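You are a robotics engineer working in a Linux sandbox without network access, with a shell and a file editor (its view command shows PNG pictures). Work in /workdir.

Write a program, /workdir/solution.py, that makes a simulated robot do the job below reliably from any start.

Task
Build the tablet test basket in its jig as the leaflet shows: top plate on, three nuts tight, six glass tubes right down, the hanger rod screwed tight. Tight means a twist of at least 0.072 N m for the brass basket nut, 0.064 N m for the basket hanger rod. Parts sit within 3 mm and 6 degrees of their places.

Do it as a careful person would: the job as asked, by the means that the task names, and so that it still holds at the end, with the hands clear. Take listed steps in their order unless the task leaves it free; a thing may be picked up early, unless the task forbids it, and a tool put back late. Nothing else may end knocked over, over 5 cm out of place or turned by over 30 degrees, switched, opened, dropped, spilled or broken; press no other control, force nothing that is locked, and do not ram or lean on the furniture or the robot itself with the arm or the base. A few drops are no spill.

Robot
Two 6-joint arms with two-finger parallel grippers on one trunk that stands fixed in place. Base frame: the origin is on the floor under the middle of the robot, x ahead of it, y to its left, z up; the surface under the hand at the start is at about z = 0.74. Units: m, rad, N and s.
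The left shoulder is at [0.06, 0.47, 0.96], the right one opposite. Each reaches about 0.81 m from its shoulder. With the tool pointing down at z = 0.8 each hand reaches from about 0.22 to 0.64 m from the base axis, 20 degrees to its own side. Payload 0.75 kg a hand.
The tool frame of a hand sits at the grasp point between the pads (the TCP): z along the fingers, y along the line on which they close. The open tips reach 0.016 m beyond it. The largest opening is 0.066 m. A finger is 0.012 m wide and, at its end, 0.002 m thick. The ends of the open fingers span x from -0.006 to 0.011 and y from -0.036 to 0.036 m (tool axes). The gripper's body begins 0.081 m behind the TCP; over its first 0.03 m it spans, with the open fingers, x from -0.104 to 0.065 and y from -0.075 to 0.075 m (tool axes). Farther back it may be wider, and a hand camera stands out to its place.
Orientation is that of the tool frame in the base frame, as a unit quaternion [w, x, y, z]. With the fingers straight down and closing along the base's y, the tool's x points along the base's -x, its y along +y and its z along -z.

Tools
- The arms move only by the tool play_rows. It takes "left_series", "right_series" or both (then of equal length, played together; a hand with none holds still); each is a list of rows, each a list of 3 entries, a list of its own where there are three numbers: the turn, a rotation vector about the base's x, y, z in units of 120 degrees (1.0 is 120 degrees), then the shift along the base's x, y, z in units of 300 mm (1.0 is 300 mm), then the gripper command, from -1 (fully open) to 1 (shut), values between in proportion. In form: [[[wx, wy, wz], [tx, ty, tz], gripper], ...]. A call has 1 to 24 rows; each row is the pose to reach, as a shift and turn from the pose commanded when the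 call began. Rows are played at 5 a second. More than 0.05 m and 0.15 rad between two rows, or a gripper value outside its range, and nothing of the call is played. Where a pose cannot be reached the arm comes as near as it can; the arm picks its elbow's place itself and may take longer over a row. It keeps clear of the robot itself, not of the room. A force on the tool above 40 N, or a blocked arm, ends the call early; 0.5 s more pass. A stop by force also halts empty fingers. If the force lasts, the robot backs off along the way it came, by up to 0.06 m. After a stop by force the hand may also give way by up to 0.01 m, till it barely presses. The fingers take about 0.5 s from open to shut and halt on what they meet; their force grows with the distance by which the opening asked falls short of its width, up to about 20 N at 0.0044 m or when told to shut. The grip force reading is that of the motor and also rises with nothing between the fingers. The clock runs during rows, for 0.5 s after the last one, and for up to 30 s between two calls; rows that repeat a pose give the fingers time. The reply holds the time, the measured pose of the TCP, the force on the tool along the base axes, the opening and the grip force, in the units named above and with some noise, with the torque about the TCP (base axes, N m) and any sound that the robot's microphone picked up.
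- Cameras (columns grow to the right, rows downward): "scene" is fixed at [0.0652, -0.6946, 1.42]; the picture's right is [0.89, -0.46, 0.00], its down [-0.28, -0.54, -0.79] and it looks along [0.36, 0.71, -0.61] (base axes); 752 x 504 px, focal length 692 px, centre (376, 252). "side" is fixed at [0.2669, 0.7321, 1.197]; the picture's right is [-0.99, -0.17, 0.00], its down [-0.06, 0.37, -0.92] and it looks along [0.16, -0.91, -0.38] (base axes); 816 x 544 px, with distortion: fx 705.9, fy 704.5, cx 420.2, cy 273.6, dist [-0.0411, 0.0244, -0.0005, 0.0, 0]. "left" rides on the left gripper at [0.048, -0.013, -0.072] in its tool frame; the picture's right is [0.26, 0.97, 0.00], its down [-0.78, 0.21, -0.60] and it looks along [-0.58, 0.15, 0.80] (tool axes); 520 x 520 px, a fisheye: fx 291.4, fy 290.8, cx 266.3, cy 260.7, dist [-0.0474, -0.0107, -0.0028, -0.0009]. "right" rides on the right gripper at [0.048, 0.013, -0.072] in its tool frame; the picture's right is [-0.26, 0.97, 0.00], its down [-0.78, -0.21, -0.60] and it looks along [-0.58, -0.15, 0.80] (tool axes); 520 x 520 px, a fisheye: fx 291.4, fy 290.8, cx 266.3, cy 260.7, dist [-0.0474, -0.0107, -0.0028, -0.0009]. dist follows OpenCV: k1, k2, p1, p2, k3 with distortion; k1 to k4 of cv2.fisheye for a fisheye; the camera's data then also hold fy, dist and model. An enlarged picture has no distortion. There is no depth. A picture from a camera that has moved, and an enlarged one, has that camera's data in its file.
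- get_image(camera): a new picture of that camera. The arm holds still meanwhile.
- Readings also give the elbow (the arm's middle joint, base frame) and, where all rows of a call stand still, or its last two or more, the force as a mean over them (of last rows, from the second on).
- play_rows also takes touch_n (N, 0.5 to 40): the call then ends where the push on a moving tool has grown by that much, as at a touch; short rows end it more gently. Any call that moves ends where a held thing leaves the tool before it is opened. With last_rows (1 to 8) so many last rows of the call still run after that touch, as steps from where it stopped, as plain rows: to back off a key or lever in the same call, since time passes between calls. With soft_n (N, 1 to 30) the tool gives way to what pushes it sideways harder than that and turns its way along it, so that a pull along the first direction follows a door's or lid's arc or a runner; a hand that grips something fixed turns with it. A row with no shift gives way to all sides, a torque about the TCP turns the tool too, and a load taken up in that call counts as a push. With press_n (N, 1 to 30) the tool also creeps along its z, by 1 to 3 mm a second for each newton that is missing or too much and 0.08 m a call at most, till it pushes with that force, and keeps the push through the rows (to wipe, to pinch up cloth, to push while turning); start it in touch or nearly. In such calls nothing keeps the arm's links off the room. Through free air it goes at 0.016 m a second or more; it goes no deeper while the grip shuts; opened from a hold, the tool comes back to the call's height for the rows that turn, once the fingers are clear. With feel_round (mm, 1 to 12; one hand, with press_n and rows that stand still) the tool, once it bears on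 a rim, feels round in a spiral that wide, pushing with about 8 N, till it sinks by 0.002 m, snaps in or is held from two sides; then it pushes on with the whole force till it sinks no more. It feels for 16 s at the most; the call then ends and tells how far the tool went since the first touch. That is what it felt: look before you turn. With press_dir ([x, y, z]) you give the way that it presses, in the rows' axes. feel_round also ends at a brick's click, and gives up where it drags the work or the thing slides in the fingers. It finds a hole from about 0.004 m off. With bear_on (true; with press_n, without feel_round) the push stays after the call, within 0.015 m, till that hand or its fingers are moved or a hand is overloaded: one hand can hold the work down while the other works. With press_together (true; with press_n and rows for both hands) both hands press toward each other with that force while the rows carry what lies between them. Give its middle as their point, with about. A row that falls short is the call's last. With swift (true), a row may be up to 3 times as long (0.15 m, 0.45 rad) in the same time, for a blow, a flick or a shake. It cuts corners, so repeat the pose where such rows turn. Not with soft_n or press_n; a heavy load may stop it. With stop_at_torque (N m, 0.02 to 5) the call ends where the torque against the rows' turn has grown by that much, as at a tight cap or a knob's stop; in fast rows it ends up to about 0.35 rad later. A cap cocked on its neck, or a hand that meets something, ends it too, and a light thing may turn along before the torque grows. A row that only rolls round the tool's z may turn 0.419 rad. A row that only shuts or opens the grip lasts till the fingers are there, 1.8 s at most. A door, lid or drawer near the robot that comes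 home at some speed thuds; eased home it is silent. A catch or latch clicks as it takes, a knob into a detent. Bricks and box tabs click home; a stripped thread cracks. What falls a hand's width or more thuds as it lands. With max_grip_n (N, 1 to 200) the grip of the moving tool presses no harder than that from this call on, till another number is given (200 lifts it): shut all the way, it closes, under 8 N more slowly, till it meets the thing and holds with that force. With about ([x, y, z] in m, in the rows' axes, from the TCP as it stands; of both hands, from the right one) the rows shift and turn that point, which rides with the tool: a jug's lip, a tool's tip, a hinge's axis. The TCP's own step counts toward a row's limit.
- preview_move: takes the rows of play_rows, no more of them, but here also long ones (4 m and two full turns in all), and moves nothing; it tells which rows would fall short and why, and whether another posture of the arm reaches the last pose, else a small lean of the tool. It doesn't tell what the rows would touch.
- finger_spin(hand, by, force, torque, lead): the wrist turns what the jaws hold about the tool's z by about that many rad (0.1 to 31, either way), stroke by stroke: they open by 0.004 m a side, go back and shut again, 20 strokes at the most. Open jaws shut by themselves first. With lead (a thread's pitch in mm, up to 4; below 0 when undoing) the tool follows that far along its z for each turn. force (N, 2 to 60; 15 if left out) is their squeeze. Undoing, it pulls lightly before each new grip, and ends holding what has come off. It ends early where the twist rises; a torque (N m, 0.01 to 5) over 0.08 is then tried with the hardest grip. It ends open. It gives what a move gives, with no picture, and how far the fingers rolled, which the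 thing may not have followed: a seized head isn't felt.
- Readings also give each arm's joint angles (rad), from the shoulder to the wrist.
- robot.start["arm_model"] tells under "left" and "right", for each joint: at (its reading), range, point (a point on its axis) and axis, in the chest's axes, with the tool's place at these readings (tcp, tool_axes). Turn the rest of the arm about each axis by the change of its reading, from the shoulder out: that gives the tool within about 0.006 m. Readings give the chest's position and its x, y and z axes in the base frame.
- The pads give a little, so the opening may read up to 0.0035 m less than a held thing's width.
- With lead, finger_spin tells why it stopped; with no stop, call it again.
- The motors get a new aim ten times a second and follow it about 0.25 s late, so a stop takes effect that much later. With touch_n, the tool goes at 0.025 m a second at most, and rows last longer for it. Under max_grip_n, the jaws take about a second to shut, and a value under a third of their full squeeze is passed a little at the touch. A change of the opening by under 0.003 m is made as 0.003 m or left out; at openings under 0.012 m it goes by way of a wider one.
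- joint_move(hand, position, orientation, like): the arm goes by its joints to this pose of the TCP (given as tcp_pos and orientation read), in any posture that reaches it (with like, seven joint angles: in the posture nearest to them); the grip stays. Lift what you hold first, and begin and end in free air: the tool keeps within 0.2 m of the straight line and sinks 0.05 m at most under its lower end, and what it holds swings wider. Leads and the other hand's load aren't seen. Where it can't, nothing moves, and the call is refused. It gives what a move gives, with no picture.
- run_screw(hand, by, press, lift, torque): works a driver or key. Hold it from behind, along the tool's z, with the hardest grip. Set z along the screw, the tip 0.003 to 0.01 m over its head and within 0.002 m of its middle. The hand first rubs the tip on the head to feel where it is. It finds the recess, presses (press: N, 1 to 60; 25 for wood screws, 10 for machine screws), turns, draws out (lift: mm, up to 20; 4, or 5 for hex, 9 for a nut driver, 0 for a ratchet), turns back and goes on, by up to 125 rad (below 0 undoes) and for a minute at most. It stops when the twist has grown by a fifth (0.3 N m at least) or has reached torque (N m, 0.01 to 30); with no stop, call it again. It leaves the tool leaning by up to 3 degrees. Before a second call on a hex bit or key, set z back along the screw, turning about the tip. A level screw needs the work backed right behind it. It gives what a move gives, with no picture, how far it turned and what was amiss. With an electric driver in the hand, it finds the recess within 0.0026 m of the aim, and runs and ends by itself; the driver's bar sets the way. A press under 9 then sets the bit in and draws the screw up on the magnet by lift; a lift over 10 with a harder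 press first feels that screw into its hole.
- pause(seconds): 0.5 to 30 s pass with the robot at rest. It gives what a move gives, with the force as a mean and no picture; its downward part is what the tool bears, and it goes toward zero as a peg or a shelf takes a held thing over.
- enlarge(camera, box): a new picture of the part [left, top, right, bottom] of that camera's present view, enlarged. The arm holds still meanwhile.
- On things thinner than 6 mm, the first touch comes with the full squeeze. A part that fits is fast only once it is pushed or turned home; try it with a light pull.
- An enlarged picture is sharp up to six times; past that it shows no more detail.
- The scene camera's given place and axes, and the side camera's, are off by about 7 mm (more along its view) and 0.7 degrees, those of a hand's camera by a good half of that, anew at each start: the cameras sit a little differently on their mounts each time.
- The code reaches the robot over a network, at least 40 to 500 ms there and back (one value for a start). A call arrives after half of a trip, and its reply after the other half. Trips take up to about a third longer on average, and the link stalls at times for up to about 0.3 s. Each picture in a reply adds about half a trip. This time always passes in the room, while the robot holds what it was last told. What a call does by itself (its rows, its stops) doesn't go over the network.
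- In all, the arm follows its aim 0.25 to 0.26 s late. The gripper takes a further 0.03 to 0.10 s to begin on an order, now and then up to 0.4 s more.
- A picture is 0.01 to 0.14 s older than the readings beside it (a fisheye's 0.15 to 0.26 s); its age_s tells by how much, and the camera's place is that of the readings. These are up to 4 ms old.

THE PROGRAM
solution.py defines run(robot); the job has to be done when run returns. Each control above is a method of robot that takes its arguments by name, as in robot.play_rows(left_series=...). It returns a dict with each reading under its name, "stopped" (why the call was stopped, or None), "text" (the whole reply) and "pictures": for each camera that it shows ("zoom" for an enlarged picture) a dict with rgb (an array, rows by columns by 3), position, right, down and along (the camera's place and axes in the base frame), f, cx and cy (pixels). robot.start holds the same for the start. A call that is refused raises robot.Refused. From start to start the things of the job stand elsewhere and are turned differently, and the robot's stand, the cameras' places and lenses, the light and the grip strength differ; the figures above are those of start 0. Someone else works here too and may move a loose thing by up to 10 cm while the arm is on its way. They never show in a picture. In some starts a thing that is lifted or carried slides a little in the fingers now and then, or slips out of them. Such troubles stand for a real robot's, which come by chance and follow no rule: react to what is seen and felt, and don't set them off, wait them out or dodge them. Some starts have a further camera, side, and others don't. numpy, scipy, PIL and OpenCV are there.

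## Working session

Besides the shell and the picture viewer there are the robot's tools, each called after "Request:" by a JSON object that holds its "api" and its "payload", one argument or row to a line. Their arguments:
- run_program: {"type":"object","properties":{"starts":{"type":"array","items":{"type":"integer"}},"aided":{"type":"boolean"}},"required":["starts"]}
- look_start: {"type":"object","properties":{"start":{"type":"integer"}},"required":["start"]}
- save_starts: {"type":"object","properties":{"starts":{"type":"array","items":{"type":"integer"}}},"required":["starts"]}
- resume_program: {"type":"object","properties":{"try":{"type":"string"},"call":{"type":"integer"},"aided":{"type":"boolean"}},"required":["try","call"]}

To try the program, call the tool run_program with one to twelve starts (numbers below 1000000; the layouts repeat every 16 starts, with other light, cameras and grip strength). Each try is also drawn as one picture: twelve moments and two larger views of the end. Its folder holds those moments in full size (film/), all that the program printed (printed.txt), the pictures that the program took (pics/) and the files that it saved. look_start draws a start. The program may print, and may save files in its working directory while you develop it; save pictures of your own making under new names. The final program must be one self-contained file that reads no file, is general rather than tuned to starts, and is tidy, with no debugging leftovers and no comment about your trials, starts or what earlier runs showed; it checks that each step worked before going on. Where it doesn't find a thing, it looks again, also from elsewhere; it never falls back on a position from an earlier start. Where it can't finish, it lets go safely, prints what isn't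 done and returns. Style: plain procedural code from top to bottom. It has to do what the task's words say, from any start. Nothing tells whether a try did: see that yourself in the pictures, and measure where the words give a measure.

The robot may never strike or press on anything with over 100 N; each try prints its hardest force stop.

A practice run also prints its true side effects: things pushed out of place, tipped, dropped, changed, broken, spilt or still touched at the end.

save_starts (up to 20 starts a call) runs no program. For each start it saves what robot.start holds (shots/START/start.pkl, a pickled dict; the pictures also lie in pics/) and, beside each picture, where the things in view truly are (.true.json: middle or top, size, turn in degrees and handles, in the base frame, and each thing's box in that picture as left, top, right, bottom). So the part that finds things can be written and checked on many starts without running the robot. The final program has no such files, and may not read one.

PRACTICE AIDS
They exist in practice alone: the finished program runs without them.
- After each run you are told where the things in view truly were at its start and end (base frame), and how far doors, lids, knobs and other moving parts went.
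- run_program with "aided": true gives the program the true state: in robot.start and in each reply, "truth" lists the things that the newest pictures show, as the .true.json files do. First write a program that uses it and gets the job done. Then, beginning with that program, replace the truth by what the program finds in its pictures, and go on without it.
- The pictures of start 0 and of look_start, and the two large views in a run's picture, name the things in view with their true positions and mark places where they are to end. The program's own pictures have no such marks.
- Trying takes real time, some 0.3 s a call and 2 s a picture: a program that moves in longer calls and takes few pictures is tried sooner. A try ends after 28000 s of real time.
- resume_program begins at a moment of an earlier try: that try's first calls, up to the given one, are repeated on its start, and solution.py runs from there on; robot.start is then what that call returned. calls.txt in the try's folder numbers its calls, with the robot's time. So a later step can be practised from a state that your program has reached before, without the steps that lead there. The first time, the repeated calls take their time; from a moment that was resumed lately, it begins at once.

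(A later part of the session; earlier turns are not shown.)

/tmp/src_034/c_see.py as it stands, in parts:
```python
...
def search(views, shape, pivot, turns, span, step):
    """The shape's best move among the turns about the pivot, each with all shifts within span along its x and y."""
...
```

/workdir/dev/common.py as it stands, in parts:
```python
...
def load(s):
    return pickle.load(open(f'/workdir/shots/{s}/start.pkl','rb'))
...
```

```bash
cd /workdir/dev; cat > z8.py <<'E'
import re,glob,pickle,numpy as np
for run in '030_start64 032_start91 032_start103 027_start49 027_start63 023_start27 030_start73 023_start18 026_start39 026_start41 027_start61 028_start71 032_start105'.split():
    L=open(f'/workdir/runs/{run}/dev.txt').read().split('\n')
    log=pickle.load(open(f'/workdir/runs/{run}/log.pkl','rb'))[0]
    T={l[0]:l[3].get('truth') for l in log if l[1]=='enlarge'}
    print('=====',run); kind=None
    for i,l in enumerate(L):
        m=re.search(r'PLAN (\w+) ',l)
        if m: kind=m.group(1)
        if ' enter ' in l and kind in('nut','rod'):
            m=re.search(r"seat .*'part', array\(\[(.*?)\]\)",L[i-1])
            if not m: continue
            p=np.array([float(x) for x in m.group(1).split(',')])
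            if p[2]+np.hypot(*p[:2])<7.2: continue
            n=int(l[1:].split()[0])
            for x in L[i-5:i+1]:
                if 'held' not in x: print(x[:200])
            for k in [k for k in T if n-12<=k<=n+6 and T[k]]:
                print('      ',k,[(t['name'].split()[-1],t['centre'],t['tilt']) for t in T[k] if t['centre'][2]>0.785 and t['name'].split()[-1] in('frame','plate',kind)])
E
python3 z8.py | cut -c1-260
```

```text
===== 030_start64
[174 274s cpu33]     lower 9.5 left [ 0.03  0.52  9.91  0.12 -0.13  0.01] w 14.0 g 33.0 F [-5.   5.7 -2. ] M [-0.12 -0.06  0.05]
[174 274s cpu33]     settle True [0.2  0.48 0.41]
[175 276s cpu33]     lower 2.2 left [-0.39  0.27  5.11  0.11  0.01  0.13] w 14.0 g 32.9 F [-8.   8.8 -3.9] M [-0.08 -0.15 -0.02]
[178 277s cpu33]     seat (array([ 0.46, -0.47, -0.39, -0.01, -0.12,  0.  ]), 'part', array([ 0.54, -0.54,  7.23, -0.24, -0.73, -0.04])) ['0.55']
[178 277s cpu33]   enter True [([0.533, -0.021, 0.838], 128.0, 1)]
       169 [('plate', [0.491, -0.021, 0.83], 0), ('frame', [0.492, -0.02, 0.788], 0)]
       172 [('plate', [0.491, -0.021, 0.83], 0), ('nut', [0.531, -0.02, 0.842], 0), ('frame', [0.492, -0.02, 0.788], 0)]
       173 [('plate', [0.491, -0.021, 0.83], 0), ('nut', [0.531, -0.02, 0.842], 0), ('frame', [0.492, -0.02, 0.788], 0)]
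       177 [('plate', [0.491, -0.021, 0.83], 0), ('nut', [0.533, -0.021, 0.838], 1), ('frame', [0.492, -0.02, 0.788], 0)]
       178 [('plate', [0.491, -0.021, 0.83], 0), ('nut', [0.533, -0.021, 0.838], 1), ('frame', [0.492, -0.02, 0.788], 0)]
       182 [('plate', [0.491, -0.021, 0.83], 0), ('nut', [0.533, -0.02, 0.835], 0), ('frame', [0.492, -0.02, 0.788], 0)]
       183 [('plate', [0.491, -0.021, 0.83], 0), ('nut', [0.533, -0.02, 0.835], 0), ('frame', [0.492, -0.02, 0.788], 0)]
===== 032_start91
[172 273s cpu17]     lower 9.5  left [ 0.61  0.18 10.79  0.12 -0.23 -0.11] w 14.7 g 32.7 F [-3.7  4.  -0.1] M [-0.12 -0.06  0.02]
[172 273s cpu17]     settle True [ 0.62 -0.15  1.28]
[173 275s cpu17]     lower 2.2 [([0.483, 0.13, 0.837], -25.0, 0)] left [-0.08 -0.23  6.06 -0.13 -0.15  0.12] w 14.7 g 32.9 F [-6.2  4.7 -3. ] M [-0.06 -0.11 -0.01]
[176 276s cpu18]     seat (array([ 0.36, -0.6 , -0.68,  0.15,  0.23, -0.11]), 'part', array([ 0.18, -0.04,  7.69, -0.32, -0.35,  0.21])) ['0.70']
[176 276s cpu18]   enter True [([0.483, 0.129, 0.838], -25.0, 1)]
       167 [('plate', [0.441, 0.13, 0.83], 0), ('frame', [0.442, 0.13, 0.788], 0)]
       170 [('plate', [0.441, 0.13, 0.83], 0), ('nut', [0.482, 0.13, 0.843], 0), ('frame', [0.442, 0.13, 0.788], 0)]
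       171 [('plate', [0.441, 0.13, 0.83], 0), ('nut', [0.482, 0.13, 0.843], 0), ('frame', [0.442, 0.13, 0.788], 0)]
       175 [('plate', [0.441, 0.13, 0.83], 0), ('nut', [0.484, 0.129, 0.838], 1), ('frame', [0.442, 0.13, 0.788], 0)]
       176 [('plate', [0.441, 0.13, 0.83], 0), ('nut', [0.484, 0.129, 0.838], 1), ('frame', [0.442, 0.13, 0.788], 0)]
       180 [('plate', [0.441, 0.13, 0.83], 0), ('nut', [0.483, 0.13, 0.835], 0), ('frame', [0.442, 0.13, 0.788], 0)]
       181 [('plate', [0.441, 0.13, 0.83], 0), ('nut', [0.483, 0.13, 0.835], 0), ('frame', [0.442, 0.13, 0.788], 0)]
===== 032_start103
[240 443s cpu21]     lower 9.5  left [ 1.4  -0.86  9.84 -0.21 -0.2   0.17] w 13.9 g 33.1 F [ 3.3 -5.  -0.4] M [0.07 0.02 0.03]
[242 446s cpu21]     settle True [-0.68  0.55 -1.87]
[243 448s cpu21]     lower 2.2 [([0.483, -0.071, 0.838], 85.0, 1)] left [-0.36  0.17  7.34  0.04  0.08 -0.05] w 13.9 g 33.4 F [-2.1  2.7  0.5] M [0.02 0.02 0.  ]
[246 449s cpu21]     seat (array([ 0.92, -1.41, -0.29,  0.38,  0.14, -0.25]), 'part', array([ 0.12, -0.37,  7.38, -0.21, -0.49, -0.21])) ['0.45']
[246 449s cpu21]   enter True [([0.483, -0.072, 0.839], 85.0, 1)]
       235 [('plate', [0.442, -0.07, 0.83], 0), ('nut', [0.422, -0.034, 0.831], 0), ('frame', [0.442, -0.07, 0.788], 0)]
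       238 [('plate', [0.442, -0.07, 0.83], 0), ('nut', [0.422, -0.034, 0.831], 0), ('nut', [0.481, -0.071, 0.842], 1), ('frame', [0.442, -0.07, 0.788], 0)]
       239 [('plate', [0.442, -0.07, 0.83], 0), ('nut', [0.422, -0.034, 0.831], 0), ('nut', [0.481, -0.071, 0.843], 1), ('frame', [0.442, -0.07, 0.788], 0)]
       245 [('plate', [0.442, -0.07, 0.83], 0), ('nut', [0.422, -0.035, 0.831], 0), ('nut', [0.483, -0.072, 0.839], 1), ('frame', [0.442, -0.07, 0.788], 0)]
       246 [('plate', [0.442, -0.07, 0.83], 0), ('nut', [0.422, -0.035, 0.831], 0), ('nut', [0.483, -0.072, 0.839], 1), ('frame', [0.442, -0.07, 0.788], 0)]
       250 [('plate', [0.442, -0.07, 0.83], 0), ('nut', [0.422, -0.035, 0.831], 0), ('nut', [0.483, -0.07, 0.835], 0), ('frame', [0.442, -0.07, 0.788], 0)]
       251 [('plate', [0.442, -0.07, 0.83], 0), ('nut', [0.422, -0.035, 0.831], 0), ('nut', [0.483, -0.07, 0.835], 0), ('frame', [0.442, -0.07, 0.788], 0)]
===== 027_start49
[411 604s cpu87]     lower 9.5 left [ 0.25  0.31 11.81  0.13 -0.22  0.18] w 14.4 g 29.7 F [-0.2  0.9 -1. ] M [0.   0.01 0.01]
[414 608s cpu87]     settle True [-0.44  0.45 -1.55]
[415 610s cpu87]     lower 2.2 left [ 0.55  0.24  5.5   0.12 -0.1   0.13] w 14.0 g 29.3 F [-5.3  4.9 -1.4] M [-0.05 -0.07 -0.04]
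[418 611s cpu87]     seat (array([ 1.72, -1.27, -1.1 ,  0.52,  0.71, -0.4 ]), 'part', array([-1.07,  0.61,  6.53, -0.12, -0.86,  0.63])) ['0.55']
[418 611s cpu87]   enter True [([0.483, 0.129, 0.837], 48.0, 1)]
       406 [('plate', [0.442, 0.13, 0.83], 0), ('nut', [0.421, 0.095, 0.831], 0), ('frame', [0.441, 0.13, 0.788], 0)]
       409 [('plate', [0.442, 0.13, 0.83], 0), ('nut', [0.421, 0.095, 0.831], 0), ('nut', [0.482, 0.131, 0.843], 0), ('frame', [0.441, 0.13, 0.788], 0)]
       410 [('plate', [0.442, 0.13, 0.83], 0), ('nut', [0.421, 0.095, 0.831], 0), ('nut', [0.482, 0.131, 0.843], 0), ('frame', [0.441, 0.13, 0.788], 0)]
       417 [('plate', [0.443, 0.129, 0.83], 0), ('nut', [0.421, 0.095, 0.831], 0), ('nut', [0.483, 0.129, 0.837], 1), ('frame', [0.442, 0.13, 0.788], 0)]
       418 [('plate', [0.443, 0.129, 0.83], 0), ('nut', [0.421, 0.095, 0.831], 0), ('nut', [0.483, 0.129, 0.837], 1), ('frame', [0.442, 0.13, 0.788], 0)]
       422 [('plate', [0.443, 0.129, 0.83], 0), ('nut', [0.421, 0.095, 0.831], 0), ('nut', [0.483, 0.13, 0.835], 0), ('frame', [0.442, 0.13, 0.788], 0)]
       423 [('plate', [0.443, 0.129, 0.83], 0), ('nut', [0.421, 0.095, 0.831], 0), ('nut', [0.483, 0.13, 0.835], 0), ('frame', [0.442, 0.13, 0.788], 0)]
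===== 027_start63
[232 371s cpu24]     lower 9.5 left [-2.1   0.94 10.25  0.12  0.15 -0.1 ] w 14.7 g 30.0 F [-4.5  4.8 -1.6] M [-0.08 -0.09  0.03]
[234 374s cpu24]     settle True [-0.07  0.31  0.05]
[235 375s cpu24]     lower 2.2 left [-0.15 -0.86  4.22 -0.16 -0.01 -0.02] w 14.7 g 30.0 F [-5.6  4.2 -3. ] M [-0.21 -0.02  0.04]
[238 376s cpu25]     seat (array([ 0.97,  1.59, -2.48, -0.56,  0.04, -0.03]), 'part', array([-0.59, -1.17,  6.23,  0.35,  0.36, -0.05])) ['0.39']
[238 376s cpu25]   enter True [([0.422, 0.045, 0.836], -70.0, 0)]
       227 [('plate', [0.443, 0.081, 0.83], 0), ('nut', [0.483, 0.081, 0.831], 0), ('frame', [0.442, 0.08, 0.788], 0)]
       230 [('plate', [0.443, 0.081, 0.83], 0), ('nut', [0.483, 0.081, 0.831], 0), ('nut', [0.42, 0.045, 0.845], 1), ('frame', [0.442, 0.08, 0.788], 0)]
       231 [('plate', [0.443, 0.081, 0.83], 0), ('nut', [0.483, 0.081, 0.831], 0), ('nut', [0.42, 0.045, 0.845], 1), ('frame', [0.442, 0.08, 0.788], 0)]
       237 [('plate', [0.443, 0.081, 0.83], 0), ('nut', [0.483, 0.081, 0.831], 0), ('nut', [0.422, 0.045, 0.836], 0), ('frame', [0.442, 0.081, 0.788], 0)]
       238 [('plate', [0.443, 0.081, 0.83], 0), ('nut', [0.483, 0.081, 0.831], 0), ('nut', [0.422, 0.045, 0.836], 0), ('frame', [0.442, 0.081, 0.788], 0)]
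       242 [('plate', [0.443, 0.081, 0.83], 0), ('nut', [0.483, 0.081, 0.831], 0), ('nut', [0.422, 0.045, 0.835], 0), ('frame', [0.442, 0.081, 0.788], 0)]
       243 [('plate', [0.443, 0.081, 0.83], 0), ('nut', [0.483, 0.081, 0.831], 0), ('nut', [0.422, 0.045, 0.835], 0), ('frame', [0.442, 0.081, 0.788], 0)]
===== 023_start27
[180 340s cpu16]     lower 9.5 left [-0.36  0.56  9.61 -0.06  0.13  0.04] w 14.0 g 32.8 F [ 1.8 -3.1 -0.7] M [0.08 0.08 0.  ]
[180 340s cpu16]     settle True [0.08 0.66 0.11]
[181 342s cpu16]     lower 2.2 left [-0.45 -0.13  5.96  0.04 -0.2   0.13] w 14.0 g 32.8 F [-4.2  4.8 -2.3] M [-0.2  -0.04 -0.03]
[183 342s cpu16]     seat (array([-0.61,  0.4 , -1.27, -0.1 ,  0.04, -0.14]), 'part', array([ 0.29, -0.42,  6.74,  0.26, -0.35,  0.15])) ['0.56']
[183 342s cpu16]   enter True [([0.421, 0.094, 0.836], -129.0, 0)]
       171 [('plate', [0.442, 0.13, 0.83], 0), ('nut', [0.483, 0.13, 0.831], 0), ('frame', [0.442, 0.13, 0.788], 0)]
       176 [('plate', [0.442, 0.13, 0.83], 0), ('nut', [0.483, 0.13, 0.831], 0), ('frame', [0.442, 0.13, 0.788], 0)]
       178 [('plate', [0.442, 0.13, 0.83], 0), ('nut', [0.483, 0.13, 0.831], 0), ('nut', [0.421, 0.092, 0.849], 0), ('frame', [0.442, 0.13, 0.788], 0)]
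       179 [('plate', [0.442, 0.13, 0.83], 0), ('nut', [0.483, 0.13, 0.831], 0), ('nut', [0.421, 0.092, 0.849], 0), ('frame', [0.442, 0.13, 0.788], 0)]
       182 [('plate', [0.442, 0.13, 0.83], 0), ('nut', [0.483, 0.13, 0.831], 0), ('nut', [0.422, 0.094, 0.837], 0), ('frame', [0.442, 0.13, 0.788], 0)]
       183 [('plate', [0.442, 0.13, 0.83], 0), ('nut', [0.483, 0.13, 0.831], 0), ('nut', [0.422, 0.094, 0.838], 0), ('frame', [0.442, 0.13, 0.788], 0)]
       186 [('plate', [0.442, 0.129, 0.83], 0), ('nut', [0.483, 0.13, 0.831], 0), ('nut', [0.422, 0.094, 0.835], 0), ('frame', [0.442, 0.13, 0.788], 0)]
       187 [('plate', [0.442, 0.129, 0.83], 0), ('nut', [0.483, 0.13, 0.831], 0), ('nut', [0.422, 0.094, 0.835], 0), ('frame', [0.442, 0.13, 0.788], 0)]
===== 030_start73
===== 023_start18
[513 1000s cpu68]     lower 9.2 left [-0.39  0.14  9.31 -0.01 -0.03 -0.05] w 20.7 g 29.5 F [-2.5  2.2 -2.3] M [-0.08 -0.14  0.04]
[513 1000s cpu68]     settle True [-0.35 -0.21  0.11]
[514 1002s cpu68]     lower 2.2 left [-0.59 -0.97  7.83 -0.42 -0.02 -0.06] w 20.7 g 29.7 F [-1.5  1.4  5. ] M [-0.07  0.08 -0.01]
[516 1002s cpu68]     seat (array([-0.  , -0.03, -0.1 , -0.05, -0.  ,  0.04]), 'part', array([-1.14, -0.08,  7.53,  0.24,  0.73, -0.04])) ['0.45']
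[516 1002s cpu68]   enter False [([0.442, 0.13, 0.886], 120.0, 0)]
       504 [('plate', [0.442, 0.13, 0.83], 0), ('rod', [0.442, 0.13, 0.886], 0), ('frame', [0.442, 0.13, 0.788], 0)]
       509 [('plate', [0.442, 0.13, 0.83], 0), ('rod', [0.443, 0.129, 0.922], 0), ('frame', [0.442, 0.13, 0.788], 0)]
       511 [('plate', [0.442, 0.13, 0.83], 0), ('rod', [0.443, 0.13, 0.893], 1), ('frame', [0.442, 0.13, 0.788], 0)]
       512 [('plate', [0.442, 0.13, 0.83], 0), ('rod', [0.443, 0.13, 0.893], 1), ('frame', [0.442, 0.13, 0.788], 0)]
       515 [('plate', [0.442, 0.13, 0.83], 0), ('rod', [0.442, 0.13, 0.886], 0), ('frame', [0.442, 0.13, 0.788], 0)]
       516 [('plate', [0.442, 0.13, 0.83], 0), ('rod', [0.442, 0.13, 0.886], 0), ('frame', [0.442, 0.13, 0.788], 0)]
       518 [('plate', [0.442, 0.13, 0.83], 0), ('rod', [0.442, 0.13, 0.89], 1), ('frame', [0.442, 0.13, 0.788], 0)]
       519 [('plate', [0.442, 0.13, 0.83], 0), ('rod', [0.443, 0.13, 0.89], 1), ('frame', [0.442, 0.13, 0.788], 0)]
[520 1007s cpu69]     lower 9.2 left [ 0.35 -1.15  9.05 -0.2  -0.05 -0.11] w 20.7 g 30.4 F [-2.4  2.8 -2. ] M [-0.1  -0.11  0.04]
[522 1010s cpu69]     settle True [ 1.01 -0.36  0.05]
[523 1012s cpu69]     lower 2.2 left [ 0.3  -0.94  7.95 -0.2  -0.05 -0.11] w 20.7 g 30.4 F [-0.1  1.   2.9] M [-0.03 -0.1  -0.03]
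[525 1012s cpu69]     seat (array([-0.27, -0.16, -0.25,  0.25, -0.27, -0.04]), 'part', array([-0.8 ,  0.28,  7.74,  0.21,  0.9 , -0.07])) ['0.47']
[525 1012s cpu69]   enter False [([0.442, 0.13, 0.886], 120.0, 0)]
       515 [('plate', [0.442, 0.13, 0.83], 0), ('rod', [0.442, 0.13, 0.886], 0), ('frame', [0.442, 0.13, 0.788], 0)]
       516 [('plate', [0.442, 0.13, 0.83], 0), ('rod', [0.442, 0.13, 0.886], 0), ('frame', [0.442, 0.13, 0.788], 0)]
       518 [('plate', [0.442, 0.13, 0.83], 0), ('rod', [0.442, 0.13, 0.89], 1), ('frame', [0.442, 0.13, 0.788], 0)]
       519 [('plate', [0.442, 0.13, 0.83], 0), ('rod', [0.443, 0.13, 0.89], 1), ('frame', [0.442, 0.13, 0.788], 0)]
       524 [('plate', [0.442, 0.13, 0.83], 0), ('rod', [0.442, 0.13, 0.886], 0), ('frame', [0.442, 0.13, 0.788], 0)]
       525 [('plate', [0.442, 0.13, 0.83], 0), ('rod', [0.442, 0.13, 0.886], 0), ('frame', [0.442, 0.13, 0.788], 0)]
       527 [('plate', [0.442, 0.13, 0.83], 0), ('rod', [0.443, 0.13, 0.894], 1), ('frame', [0.442, 0.13, 0.788], 0)]
       528 [('plate', [0.442, 0.13, 0.83], 0), ('rod', [0.442, 0.13, 0.894], 1), ('frame', [0.442, 0.13, 0.788], 0)]
===== 026_start39
[391 716s cpu31]     lower 9.5 left [ 1.53 -1.06 12.5   0.16 -0.53  0.06] w 14.6 g 33.2 F [-4.   5.9 -0.6] M [-0.09 -0.02 -0.01]
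[392 717s cpu31]     settle True [ 0.56 -0.42  0.16]
[393 719s cpu31]     lower 2.2 left [ 0.87 -0.24  7.39  0.02 -0.16  0.34] w 14.6 g 33.2 F [-5.4  9.  -3.3] M [-0.15  0.   -0.02]
[396 720s cpu31]     seat (array([ 1.02, -0.08, -0.43,  0.21,  0.3 ,  0.03]), 'part', array([ 2.53, -0.51, 10.07,  0.18,  0.14,  0.45])) ['0.53']
[396 720s cpu31]   enter False [([0.422, -0.109, 0.841], 18.0, 1)]
       386 [('plate', [0.442, -0.071, 0.83], 0), ('nut', [0.483, -0.07, 0.831], 0), ('nut', [0.421, -0.035, 0.831], 0)]
       389 [('plate', [0.442, -0.071, 0.83], 0), ('nut', [0.42, -0.106, 0.846], 0), ('nut', [0.483, -0.07, 0.831], 0), ('nut', [0.421, -0.035, 0.831], 0), ('frame', [0.442, -0.07, 0.788], 0)]
       390 [('plate', [0.442, -0.071, 0.83], 0), ('nut', [0.42, -0.106, 0.846], 0), ('nut', [0.483, -0.07, 0.831], 0), ('nut', [0.421, -0.035, 0.831], 0), ('frame', [0.442, -0.07, 0.788], 0)]
       395 [('plate', [0.442, -0.07, 0.83], 0), ('nut', [0.422, -0.109, 0.841], 1), ('nut', [0.483, -0.07, 0.831], 0), ('nut', [0.422, -0.034, 0.831], 0), ('frame', [0.442, -0.07, 0.788], 0)]
       396 [('plate', [0.442, -0.07, 0.83], 0), ('nut', [0.422, -0.109, 0.841], 1), ('nut', [0.483, -0.07, 0.831], 0), ('nut', [0.422, -0.034, 0.831], 0), ('frame', [0.442, -0.07, 0.788], 0)]
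       399 [('plate', [0.442, -0.07, 0.83], 0), ('nut', [0.421, -0.108, 0.837], 1), ('nut', [0.483, -0.07, 0.831], 0), ('nut', [0.422, -0.034, 0.831], 0), ('frame', [0.442, -0.07, 0.788], 0)]
       400 [('plate', [0.442, -0.07, 0.83], 0), ('nut', [0.421, -0.108, 0.837], 1), ('nut', [0.483, -0.07, 0.831], 0), ('nut', [0.422, -0.034, 0.831], 0), ('frame', [0.442, -0.07, 0.788], 0)]
===== 026_start41
[171 235s cpu30]     lower 9.5 left [-1.32  0.9   8.92  0.08  0.21 -0.23] w 14.1 g 31.0 F [-4.3  4.3 -1.5] M [-0.09 -0.04 -0.02]
[173 237s cpu30]     settle True [ 0.38 -0.52 -1.36]
[174 239s cpu30]     lower 2.2 left [ 2.32 -0.95  6.83 -0.21 -0.46 -0.03] w 14.1 g 30.6 F [ 5.1 -3.8  0.2] M [0.09 0.07 0.01]
[177 240s cpu30]     seat (array([ 0.18,  0.32,  0.8 ,  0.03, -0.1 , -0.1 ]), 'part', array([ 1.91, -0.82,  6.27, -0.26, -0.64,  0.01])) ['0.62']
[177 240s cpu30]   enter False [([0.534, 0.029, 0.838], 93.0, 1)]
       166 [('plate', [0.491, 0.029, 0.83], 0)]
       169 [('plate', [0.491, 0.029, 0.83], 0), ('nut', [0.533, 0.03, 0.846], 0), ('frame', [0.492, 0.03, 0.788], 0)]
       170 [('plate', [0.491, 0.029, 0.83], 0), ('nut', [0.533, 0.03, 0.846], 0), ('frame', [0.492, 0.03, 0.788], 0)]
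       176 [('plate', [0.491, 0.029, 0.83], 0), ('nut', [0.534, 0.029, 0.838], 1), ('frame', [0.492, 0.03, 0.788], 0)]
       177 [('plate', [0.491, 0.029, 0.83], 0), ('nut', [0.534, 0.029, 0.838], 1), ('frame', [0.492, 0.03, 0.788], 0)]
       180 [('plate', [0.491, 0.029, 0.83], 0), ('nut', [0.535, 0.029, 0.85], 0), ('frame', [0.492, 0.03, 0.788], 0)]
       181 [('plate', [0.491, 0.029, 0.83], 0), ('nut', [0.535, 0.029, 0.85], 0), ('frame', [0.492, 0.03, 0.788], 0)]
===== 027_start61
[274 339s cpu32]     lower 9.5 left [ 1.18  0.33  8.47 -0.09 -0.34 -0.05] w 14.9 g 33.0 F [ 5.  -4.9 -0.2] M [0.01 0.05 0.  ]
[276 341s cpu32]     settle True [ 0.76 -0.28 -1.81]
[277 343s cpu32]     lower 2.2 left [ 2.21 -0.9   6.76  0.03 -0.24 -0.05] w 14.9 g 32.6 F [0.8 0.1 0. ] M [0.06 0.1  0.  ]
[280 344s cpu32]     seat (array([ 0.57, -0.22, -0.42,  0.05, -0.09, -0.16]), 'part', array([ 2.74, -1.99,  7.  , -0.04, -0.82,  0.3 ])) ['0.56']
[280 344s cpu32]   enter False [([0.535, -0.023, 0.838], 147.0, 1)]
       269 [('plate', [0.491, -0.02, 0.83], 0), ('frame', [0.492, -0.02, 0.788], 0)]
       272 [('plate', [0.491, -0.02, 0.83], 0), ('nut', [0.531, -0.018, 0.838], 1), ('frame', [0.492, -0.02, 0.788], 0)]
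       273 [('plate', [0.491, -0.02, 0.83], 0), ('nut', [0.531, -0.018, 0.838], 1), ('frame', [0.492, -0.02, 0.788], 0)]
       279 [('plate', [0.492, -0.019, 0.83], 0), ('nut', [0.535, -0.023, 0.838], 1), ('frame', [0.492, -0.02, 0.788], 0)]
       280 [('plate', [0.492, -0.019, 0.83], 0), ('nut', [0.535, -0.023, 0.838], 1), ('frame', [0.492, -0.02, 0.788], 0)]
       283 [('plate', [0.491, -0.02, 0.83], 0), ('nut', [0.531, -0.019, 0.84], 1), ('frame', [0.491, -0.02, 0.788], 0)]
       284 [('plate', [0.491, -0.02, 0.83], 0), ('nut', [0.531, -0.019, 0.84], 1), ('frame', [0.491, -0.02, 0.788], 0)]
===== 028_start71
[240 378s cpu23]     lower 9.5 left [ 0.16  0.1   9.83  0.1  -0.03  0.04] w 14.7 g 33.1 F [ 0.6 -1.8 -0.3] M [ 0.05  0.01 -0.02]
[240 378s cpu23]     settle True [ 0.19 -0.03  0.32]
[241 379s cpu23]     lower 2.2 left [-0.29  0.61  6.73  0.29 -0.21 -0.03] w 14.7 g 32.7 F [-6.8  9.2 -2.6] M [-0.01 -0.07  0.02]
[244 380s cpu24]     seat (array([ 1.03, -0.03, -0.71,  0.14,  0.4 ,  0.03]), 'part', array([ 1.26, -0.2 ,  9.41, -0.03, -0.98,  0.03])) ['0.60']
[244 380s cpu24]   enter False []
===== 032_start105
[253 355s cpu48]     lower 9.5  left [ 0.73 -0.2   7.98  0.13 -0.15 -0.16] w 15.1 g 22.4 F [ 3.9 -3.9  0. ] M [0.   0.03 0.  ]
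[256 358s cpu48]     settle False [-1.33  0.73 -2.21]
[257 360s cpu48]     lower 2.2 [([0.536, 0.028, 0.841], 72.0, 1)] left [ 3.47  0.05 10.09  0.1  -0.17  0.05] w 15.1 g 22.1 F [-2.4  2.   0. ] M [ 0.03  0.07 -0.02]
[260 361s cpu48]     seat (array([-0.29,  0.35,  0.57,  0.13, -0.11, -0.01]), 'part', array([ 4.18, -0.24,  9.99, -0.21, -0.91,  0.1 ])) ['0.67']
[260 361s cpu48]   enter False [([0.536, 0.027, 0.841], 72.0, 1)]
       248 [('plate', [0.492, 0.03, 0.83], 0)]
       251 [('plate', [0.492, 0.03, 0.83], 0), ('nut', [0.532, 0.03, 0.842], 0), ('frame', [0.492, 0.03, 0.788], 0)]
       252 [('plate', [0.492, 0.03, 0.83], 0), ('nut', [0.532, 0.03, 0.842], 0), ('frame', [0.492, 0.03, 0.788], 0)]
       259 [('plate', [0.492, 0.03, 0.83], 0), ('nut', [0.536, 0.027, 0.841], 1), ('frame', [0.492, 0.03, 0.788], 0)]
       260 [('plate', [0.492, 0.03, 0.83], 0), ('nut', [0.536, 0.027, 0.841], 1), ('frame', [0.492, 0.03, 0.788], 0)]
       263 [('plate', [0.492, 0.03, 0.83], 0), ('nut', [0.536, 0.027, 0.853], 0), ('frame', [0.492, 0.03, 0.788], 0)]
       264 [('plate', [0.492, 0.03, 0.83], 0), ('nut', [0.536, 0.027, 0.853], 0), ('frame', [0.492, 0.03, 0.788], 0)]
[738 1415s cpu111]     lower 9.2  left [-1.35  0.2   6.58 -0.04  0.26  0.26] w 20.2 g 22.2 F [-4.1  4.  -3.1] M [-0.04 -0.09  0.01]
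[739 1416s cpu111]     settle True [ 0.27 -0.35  0.93]
[740 1418s cpu111]     lower 2.2  left [ 0.48  0.19  4.62  0.05 -0.02 -0.17] w 20.5 g 22.3 F [-6.8  7.  -7. ] M [-0.19 -0.1   0.  ]
[743 1419s cpu111]     seat (array([-0.47, -0.  , -0.35, -0.09, -0.04, -0.09]), 'part', array([ 1.23, -0.01,  6.13,  0.11,  0.27, -0.02])) ['0.73']
[743 1419s cpu111]   enter True [([0.493, 0.03, 0.888], 54.0, 0)]
       733 [('plate', [0.493, 0.03, 0.83], 0), ('rod', [0.589, 0.244, 0.827], 1), ('frame', [0.493, 0.03, 0.788], 0)]
       736 [('plate', [0.493, 0.03, 0.83], 0), ('rod', [0.493, 0.031, 0.896], 0), ('frame', [0.493, 0.03, 0.788], 0)]
       737 [('plate', [0.493, 0.03, 0.83], 0), ('rod', [0.493, 0.031, 0.896], 0), ('frame', [0.493, 0.03, 0.788], 0)]
       742 [('plate', [0.493, 0.03, 0.83], 0), ('rod', [0.493, 0.03, 0.888], 0), ('frame', [0.492, 0.03, 0.788], 0)]
       743 [('plate', [0.493, 0.03, 0.83], 0), ('rod', [0.493, 0.03, 0.888], 0), ('frame', [0.492, 0.03, 0.788], 0)]
       747 [('plate', [0.493, 0.03, 0.83], 0), ('rod', [0.493, 0.03, 0.886], 0), ('frame', [0.492, 0.03, 0.788], 0)]
       748 [('plate', [0.493, 0.03, 0.83], 0), ('rod', [0.493, 0.03, 0.886], 0), ('frame', [0.492, 0.03, 0.788], 0)]
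```

```bash
cd /workdir; ls; ls dev | head -100; cmp solution.py dev/final_034.py && echo same; cat src/g_hand.py
```

```text
dev
pics
runs
shots
solution.py
src
start0
a.png
an1.py
an2.py
an3.py
an4.py
an5.py
an6.py
ar.py
ar2.py
ar3.py
b.png
b1.py
b2.py
b3.py
build.py
c.png
common.py
d.png
e1.py
e2.py
ex1.py
ex2.py
ex3.py
f1.py
f2.py
f3.py
f4.py
f5.py
f6.py
f7.py
f8.py
f9.py
fin.pkl
final_031.py
final_034.py
fr.py
full.py
g1.py
g2.py
g3.py
h1.py
k0.py
kin.py
l1.py
l2.py
l3.py
l4.py
l5.py
l6.py
l7.py
l8.py
lib.py
m.png
m1.py
m12.png
m2.png
m2.py
m3.py
m5.png
m7.png
mont.py
n1.py
n2.py
n3.py
n4.py
n5.py
n6.py
n7.py
o1.py
o2.py
o3.py
o4.py
o5.py
o6.py
o7.py
ov.py
p1.py
p2.py
p3.py
p4.py
p5.py
p6.py
p7.py
p8.py
poses.pkl
q1.py
q2.py
r1.py
r2.py
r3.py
s1.py
sab.py
sab2.py
scenes0.png
scenes1.png
scenes2.png
scenes3.png
sm.py
t.py
t1.py
same


# ---------------------------------------------------------------- taking a part

def ball_round(thing):
    return middle(thing), np.hypot(RADIUS[thing["kind"]], LENGTH[thing["kind"]] / 2) + 0.012


def find_again(job, arm, thing):
    """The thing's pose as the hovering hand sees it, or None if it is no longer there."""
    views, others = [look_at(arm, *ball_round(thing))], job["basket"] + without(job["loose"], thing)
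    thing = moved([thing], scan(views, [thing], others, [np.eye(4)], 0.007, 0.001))[0]
    move, share = match(views, [thing], others, freedom(thing, 0.002), 0.0015)
    return oriented(views, moved([thing], move)[0])["pose"] if share > CONVINCING[thing["kind"]] else None


def in_hand(arm):
    return moved([arm["held"]], located(arm))[0]


def tool_for(arm, place):
    """The tool's pose that brings the held part to this place."""
    return place @ inverse(arm["held"]["pose"])


def still_held(arm):
    return -0.0045 < arm["width"] - GRIP_WIDTH[arm["held"]["kind"]] < 0.003


def measure_held(job, arm, view):
    """Find how the part sits in the fingers, also after it has slid or swung between them."""
    thing, tool = in_hand(arm), located(arm)
    kind, axis = thing["kind"], thing["pose"][:3, 2]
    across = unit(np.cross(tool[:3, 1], axis))
    pivot = pose(np.stack([across, np.cross(axis, across), axis], 1), apply(thing["pose"], grip_height(thing) * UP))
    spread = [0.01, 0.04, 0.03 * (kind == "plate"), 0.002, 0.0007, 0.001]
    small = [shift(z=z) @ pose(rot_y(angle)) for z in (0, -0.003, -0.006)
             for angle in np.radians(np.arange(-15, 16, 3))]
    large = [shift(z=z) @ pose(rot_y(angle) @ rot_z(spin)) for z in np.arange(-0.008, 0.003, 0.002)
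             for angle in np.radians(np.arange(-30, 31, 3)) for spin in ((-0.1, 0, 0.1) if kind == "plate" else (0,))]
    fits = []
    for slides, span in (([np.eye(4)], 0), (small, 0.002), (large, 0.005)):
        first = scan([view], [thing], job["basket"], slides, span, 0.001, pivot)
        move, share = match([view], moved([thing], first), job["basket"], spread, 0.002, first @ pivot)
        shown = len(outline(view, moved([thing], move @ first), job["basket"]))
        fits.append(((share - 0.2 - 0.05 * len(fits)) * shown, share, move @ first))
        if len(fits) > 1 and max(result[1] for result in fits) > CONVINCING[kind] + 0.1:
            break
    _, share, move = max(fits, key=lambda result: result[0])
    if share > CONVINCING[kind]:
        arm["held"]["pose"] = inverse(tool) @ move @ thing["pose"]
    return share > CONVINCING[kind]


def check_held(job, arm):
    return still_held(arm) and measure_held(job, arm, look_at(arm, *ball_round(in_hand(arm))))


def settle(arm, tool, point, sideways, upward):
    """Aim again until this point of the tool is where the pose has it. False if it stays well off."""
    for attempt in range(4):
        off = apply(located(arm), point) - apply(tool, point)
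        error = max(length(off[:2]) / sideways, abs(off[2]) / upward)
        if error < 1 + 0.3 * attempt or attempt == 3:
            return error < 2
        glide(arm, tool)


def take_hold(job, plan):
    """Shut the fingers on the planned part. Returns "held", "replan" if it lies a little otherwise, or "lost"."""
    arm, thing, version = plan["arm"], plan["thing"], plan["version"]
    planned = hold_on(version, plan["take"], plan["tilt"])
    make_way(job, arm)
    arrived = travel(job, arm, shift(z=HOVER) @ planned, GRIP_WIDTH[thing["kind"]] + 0.012)
    seen = find_again(job, arm, thing) if arrived else None
    if seen is None:
        return "lost"
    part = moved([version], seen @ inverse(thing["pose"]))[0]
    thing["pose"] = seen
    tool = hold_on(part, plan["take"], plan["tilt"])
    if length(tool[:3, 3] - planned[:3, 3]) > 0.005 or length(rotvec(tool @ inverse(planned))) > 0.15:
        return "replan"
    if not (glide(arm, shift(z=0.6 * HOVER) @ tool) and glide(arm, tool) and settle(arm, tool, PAD, 0.0015, 0.0015)):
        tips = apply(located(arm), PAD + np.outer([1, -1], [0, arm["width"] / 2, 0]))
        job["bumps"] += [[x, y, 0.002, z] for x, y, z in tips]
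        return "lost"
    part = moved([part], inverse(located(arm)))[0]
    set_fingers(arm, 0)
    arm["held"] = moved([part], shift(y=-apply(part["pose"], grip_height(part) * UP)[1]))[0]
    job["loose"] = without(job["loose"], thing)
    return "held" if still_held(arm) else "lost"


def lift(job, arm):
    return glide(arm, shift(z=HOVER) @ located(arm)) and check_held(job, arm)


def let_go(arm, opening):
    arm["held"] = None
    set_fingers(arm, opening)
    glide(arm, shift(z=0.022) @ located(arm))


def leave_on_table(job, arm, place):
    """Bring the held part straight to this place on the table and let go of it."""
    kind = arm["held"]["kind"]
    glide(arm, tool_for(arm, place), 0.003)
    job["loose"].append({"kind": kind, "pose": pose(place[:3, :3], [*in_hand(arm)["pose"][:2, 3], place[2, 3]])})
    let_go(arm, GRIP_WIDTH[kind] + 0.012)


def set_down(job, arm, place):
    """Carry the held part to a place on the table. False if it is lost on the way."""
    travel(job, arm, tool_for(arm, shift(z=0.02) @ place))
    if not check_held(job, arm):
        return False
    glide(arm, tool_for(arm, shift(z=0.008) @ place))
    leave_on_table(job, arm, shift(z=-0.0015) @ place)
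    return True


# ---------------------------------------------------------------- fitting a part

THREAD = {"nut": 0.0042, "rod": 0.0042}
SNAGS = {"plate": [LEAD_IN["plate"]], "tube": [LEAD_IN["tube"], SHOULDER + PLATE_TOP - FLOOR, 0.010 - FLOOR]}


def basket_move(job, views, pivot, also=()):
    """How the jig and its plate are displaced in these pictures, or None if they don't show."""
    bodies, others, fits = job["basket"][:2], job["basket"][2:] + list(also), []
    others = [{**thing, "kind": "fitted tube"} if thing["kind"] == "tube" and thing["pose"][2, 3] < TABLE + 0.03
              else thing for thing in others]
    for first in (np.eye(4), scan(views, bodies, others, [shift(z=z) for z in (-0.002, 0, 0.002)], 0.004, 0.001)):
        move, share = match(views, moved(bodies, first), others, [0.006] * 3 + [0.002] * 3, 0.002, first @ pivot)
        fits.append((share, move @ first))
    share, move = max(fits, key=lambda result: result[0])
    return move if share > 0.3 else None


def basket_views(job, arm, thing):
    wide = look_at(arm, job["basket"][0]["pose"][:3, 3] + 0.05 * UP, 0.07)
    return [wide] if thing["kind"] == "plate" else [wide, look_at(arm, *ball_round(thing))]


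def sight_seat(job, arm, seat):
    """Take basket and held part from the same place. Returns the seat's pose as this hand sees it, or None."""
    if not still_held(arm):
        return None
    views = basket_views(job, arm, in_hand(arm))
    move = basket_move(job, views, seat, [in_hand(arm)]) if measure_held(job, arm, views[-1]) else None
    return None if move is None else move @ seat


def inspect(job, arm, thing):
    """The pose in which a part that was let go sits on the basket, or None if it isn't there."""
    for step_back in (0, 0.015):
        if step_back:
            glide(arm, shift(z=step_back) @ located(arm))
        views = basket_views(job, arm, thing)
        move = basket_move(job, views, thing["pose"], [thing])
        if move is None:
            continue
        spread = [0.02, 0.02, 0.02 * (thing["kind"] == "plate"), 0.002, 0.002, 0.002]
        fits = [(*match(views, moved([thing], move @ shift(z=z)), moved(job["basket"], move), spread, 0.002), z)
                for z in (0, 0.0055)]
        better, share, z = max(fits, key=lambda result: result[1] - 15 * result[2])
        if share > 0.7 * CONVINCING[thing["kind"]]:
            return inverse(move) @ better @ move @ shift(z=z) @ thing["pose"]
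    return None


def lower(arm, seat, height, step=0.004):
    """Bring the held part to this height over its seat. Returns how far it stayed above that."""
    glide(arm, tool_for(arm, seat @ shift(z=height)), step)
    return (inverse(seat) @ in_hand(arm)["pose"])[2, 3] - height


def line_up(arm, seat, height):
    lower(arm, seat, height, 0.007)
    settle(arm, tool_for(arm, seat @ shift(z=height)), arm["held"]["pose"][:3, 3], 0.0007, 0.0015)


def pass_snag(arm, seat, height):
    """Lower the held part past an edge at this height. If it lands on the edge, lift it and swing its foot aside."""
    for attempt in range(4):
        pivot = shift(z=height + 0.06)
        aimed = seat @ pivot @ pose(rot(0.015 * (attempt > 0) * rot_z(2.1 * attempt)[:, 0])) @ inverse(pivot)
        line_up(arm, aimed, height + 0.004)
        if lower(arm, aimed, height - 0.005) < 0.0025:
            return True
    return False


def through_hole(job, seat):
    """A tube's seat, leaning so that it passes through the middle of the plate's hole."""
    holes = apply(job["basket"][1]["pose"], [[*socket, PLATE_TOP / 2] for socket in SOCKETS]) - seat[:3, 3]
    return pose(swing(UP, min(holes, key=length)) @ seat[:3, :3], seat[:3, 3])


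def enter(job, arm, seat, seen):
    """One try at bringing the held part from above its seat down into it, or onto its thread."""
    kind = arm["held"]["kind"]
    if kind not in THREAD:
        if not all(pass_snag(arm, seen, height) for height in SNAGS[kind]):
            return False
        return kind == "tube" or lower(arm, seen, -0.001) < 0.0035
    line_up(arm, seen, LEAD_IN[kind] + 0.0035)
    lower(arm, seen, THREAD[kind] - 0.002, 0.003)
    seen = sight_seat(job, arm, seat)
    if seen is None:
        return False
    foot = (inverse(seen) @ in_hand(arm)["pose"])[:3, 3]
    return length(foot[:2]) + foot[2] < THREAD[kind] + 0.0038


def insert(job, plan):
    """Put the held part into its seat, let go and see where it is. False if that doesn't show or it won't go in."""
    arm, kind = plan["arm"], plan["thing"]["kind"]
    seat = through_hole(job, plan["goal"]) if kind == "tube" else plan["goal"]
    if not travel(job, arm, tool_for(arm, seat @ shift(z=LEAD_IN[kind] + 0.008))) and still_held(arm):
        return False
    seen = seat
    for attempt in range(6):
        sighted = sight_seat(job, arm, seat)
        seen = seen if sighted is None else sighted
        if sighted is not None and enter(job, arm, seat, seen) or not still_held(arm):
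            break
        lower(arm, seen, LEAD_IN[kind] + 0.008 + 0.004 * (attempt % 2), 0.008)
    else:
        return False
    let_go(arm, GRIP_WIDTH[kind] + 0.005)
    thing = {"kind": kind, "pose": seat @ shift(z=THREAD.get(kind, 0))}
    sits = inspect(job, arm, thing)
    if sits is not None and off_seat(thing, sits) < 0.003:
        job["basket"].append({**thing, "pose": levelled(sits, seat[2, 3])} if kind == "plate" else thing)
        return True
    job["unsure"].append(thing)
    if sits is not None:
        job["loose"].append({**thing, "pose": sits})
    return sits is not None
```

```bash
cd /workdir; ls runs | tail -30; for d in runs/035*; do echo $d; ls $d | head; grep -v '^$' $d/printed.txt | tail -40 | cut -c1-220; done
```

```text
031_start92
031_start93
031_start94
031_start95
032_start103
032_start104
032_start105
032_start109
032_start110
032_start83
032_start85
032_start86
032_start87
032_start88
032_start91
032_start96
033_start88
034_start112
034_start113
034_start115
034_start117
034_start118
034_start119
034_start120
034_start121
034_start123
034_start125
034_start126
034_start127
035_start117
runs/035_start117
calls.txt
dev.txt
film
film.png
job_136.pkl
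job_155.pkl
job_184.pkl
log.pkl
pics
printed.txt
```

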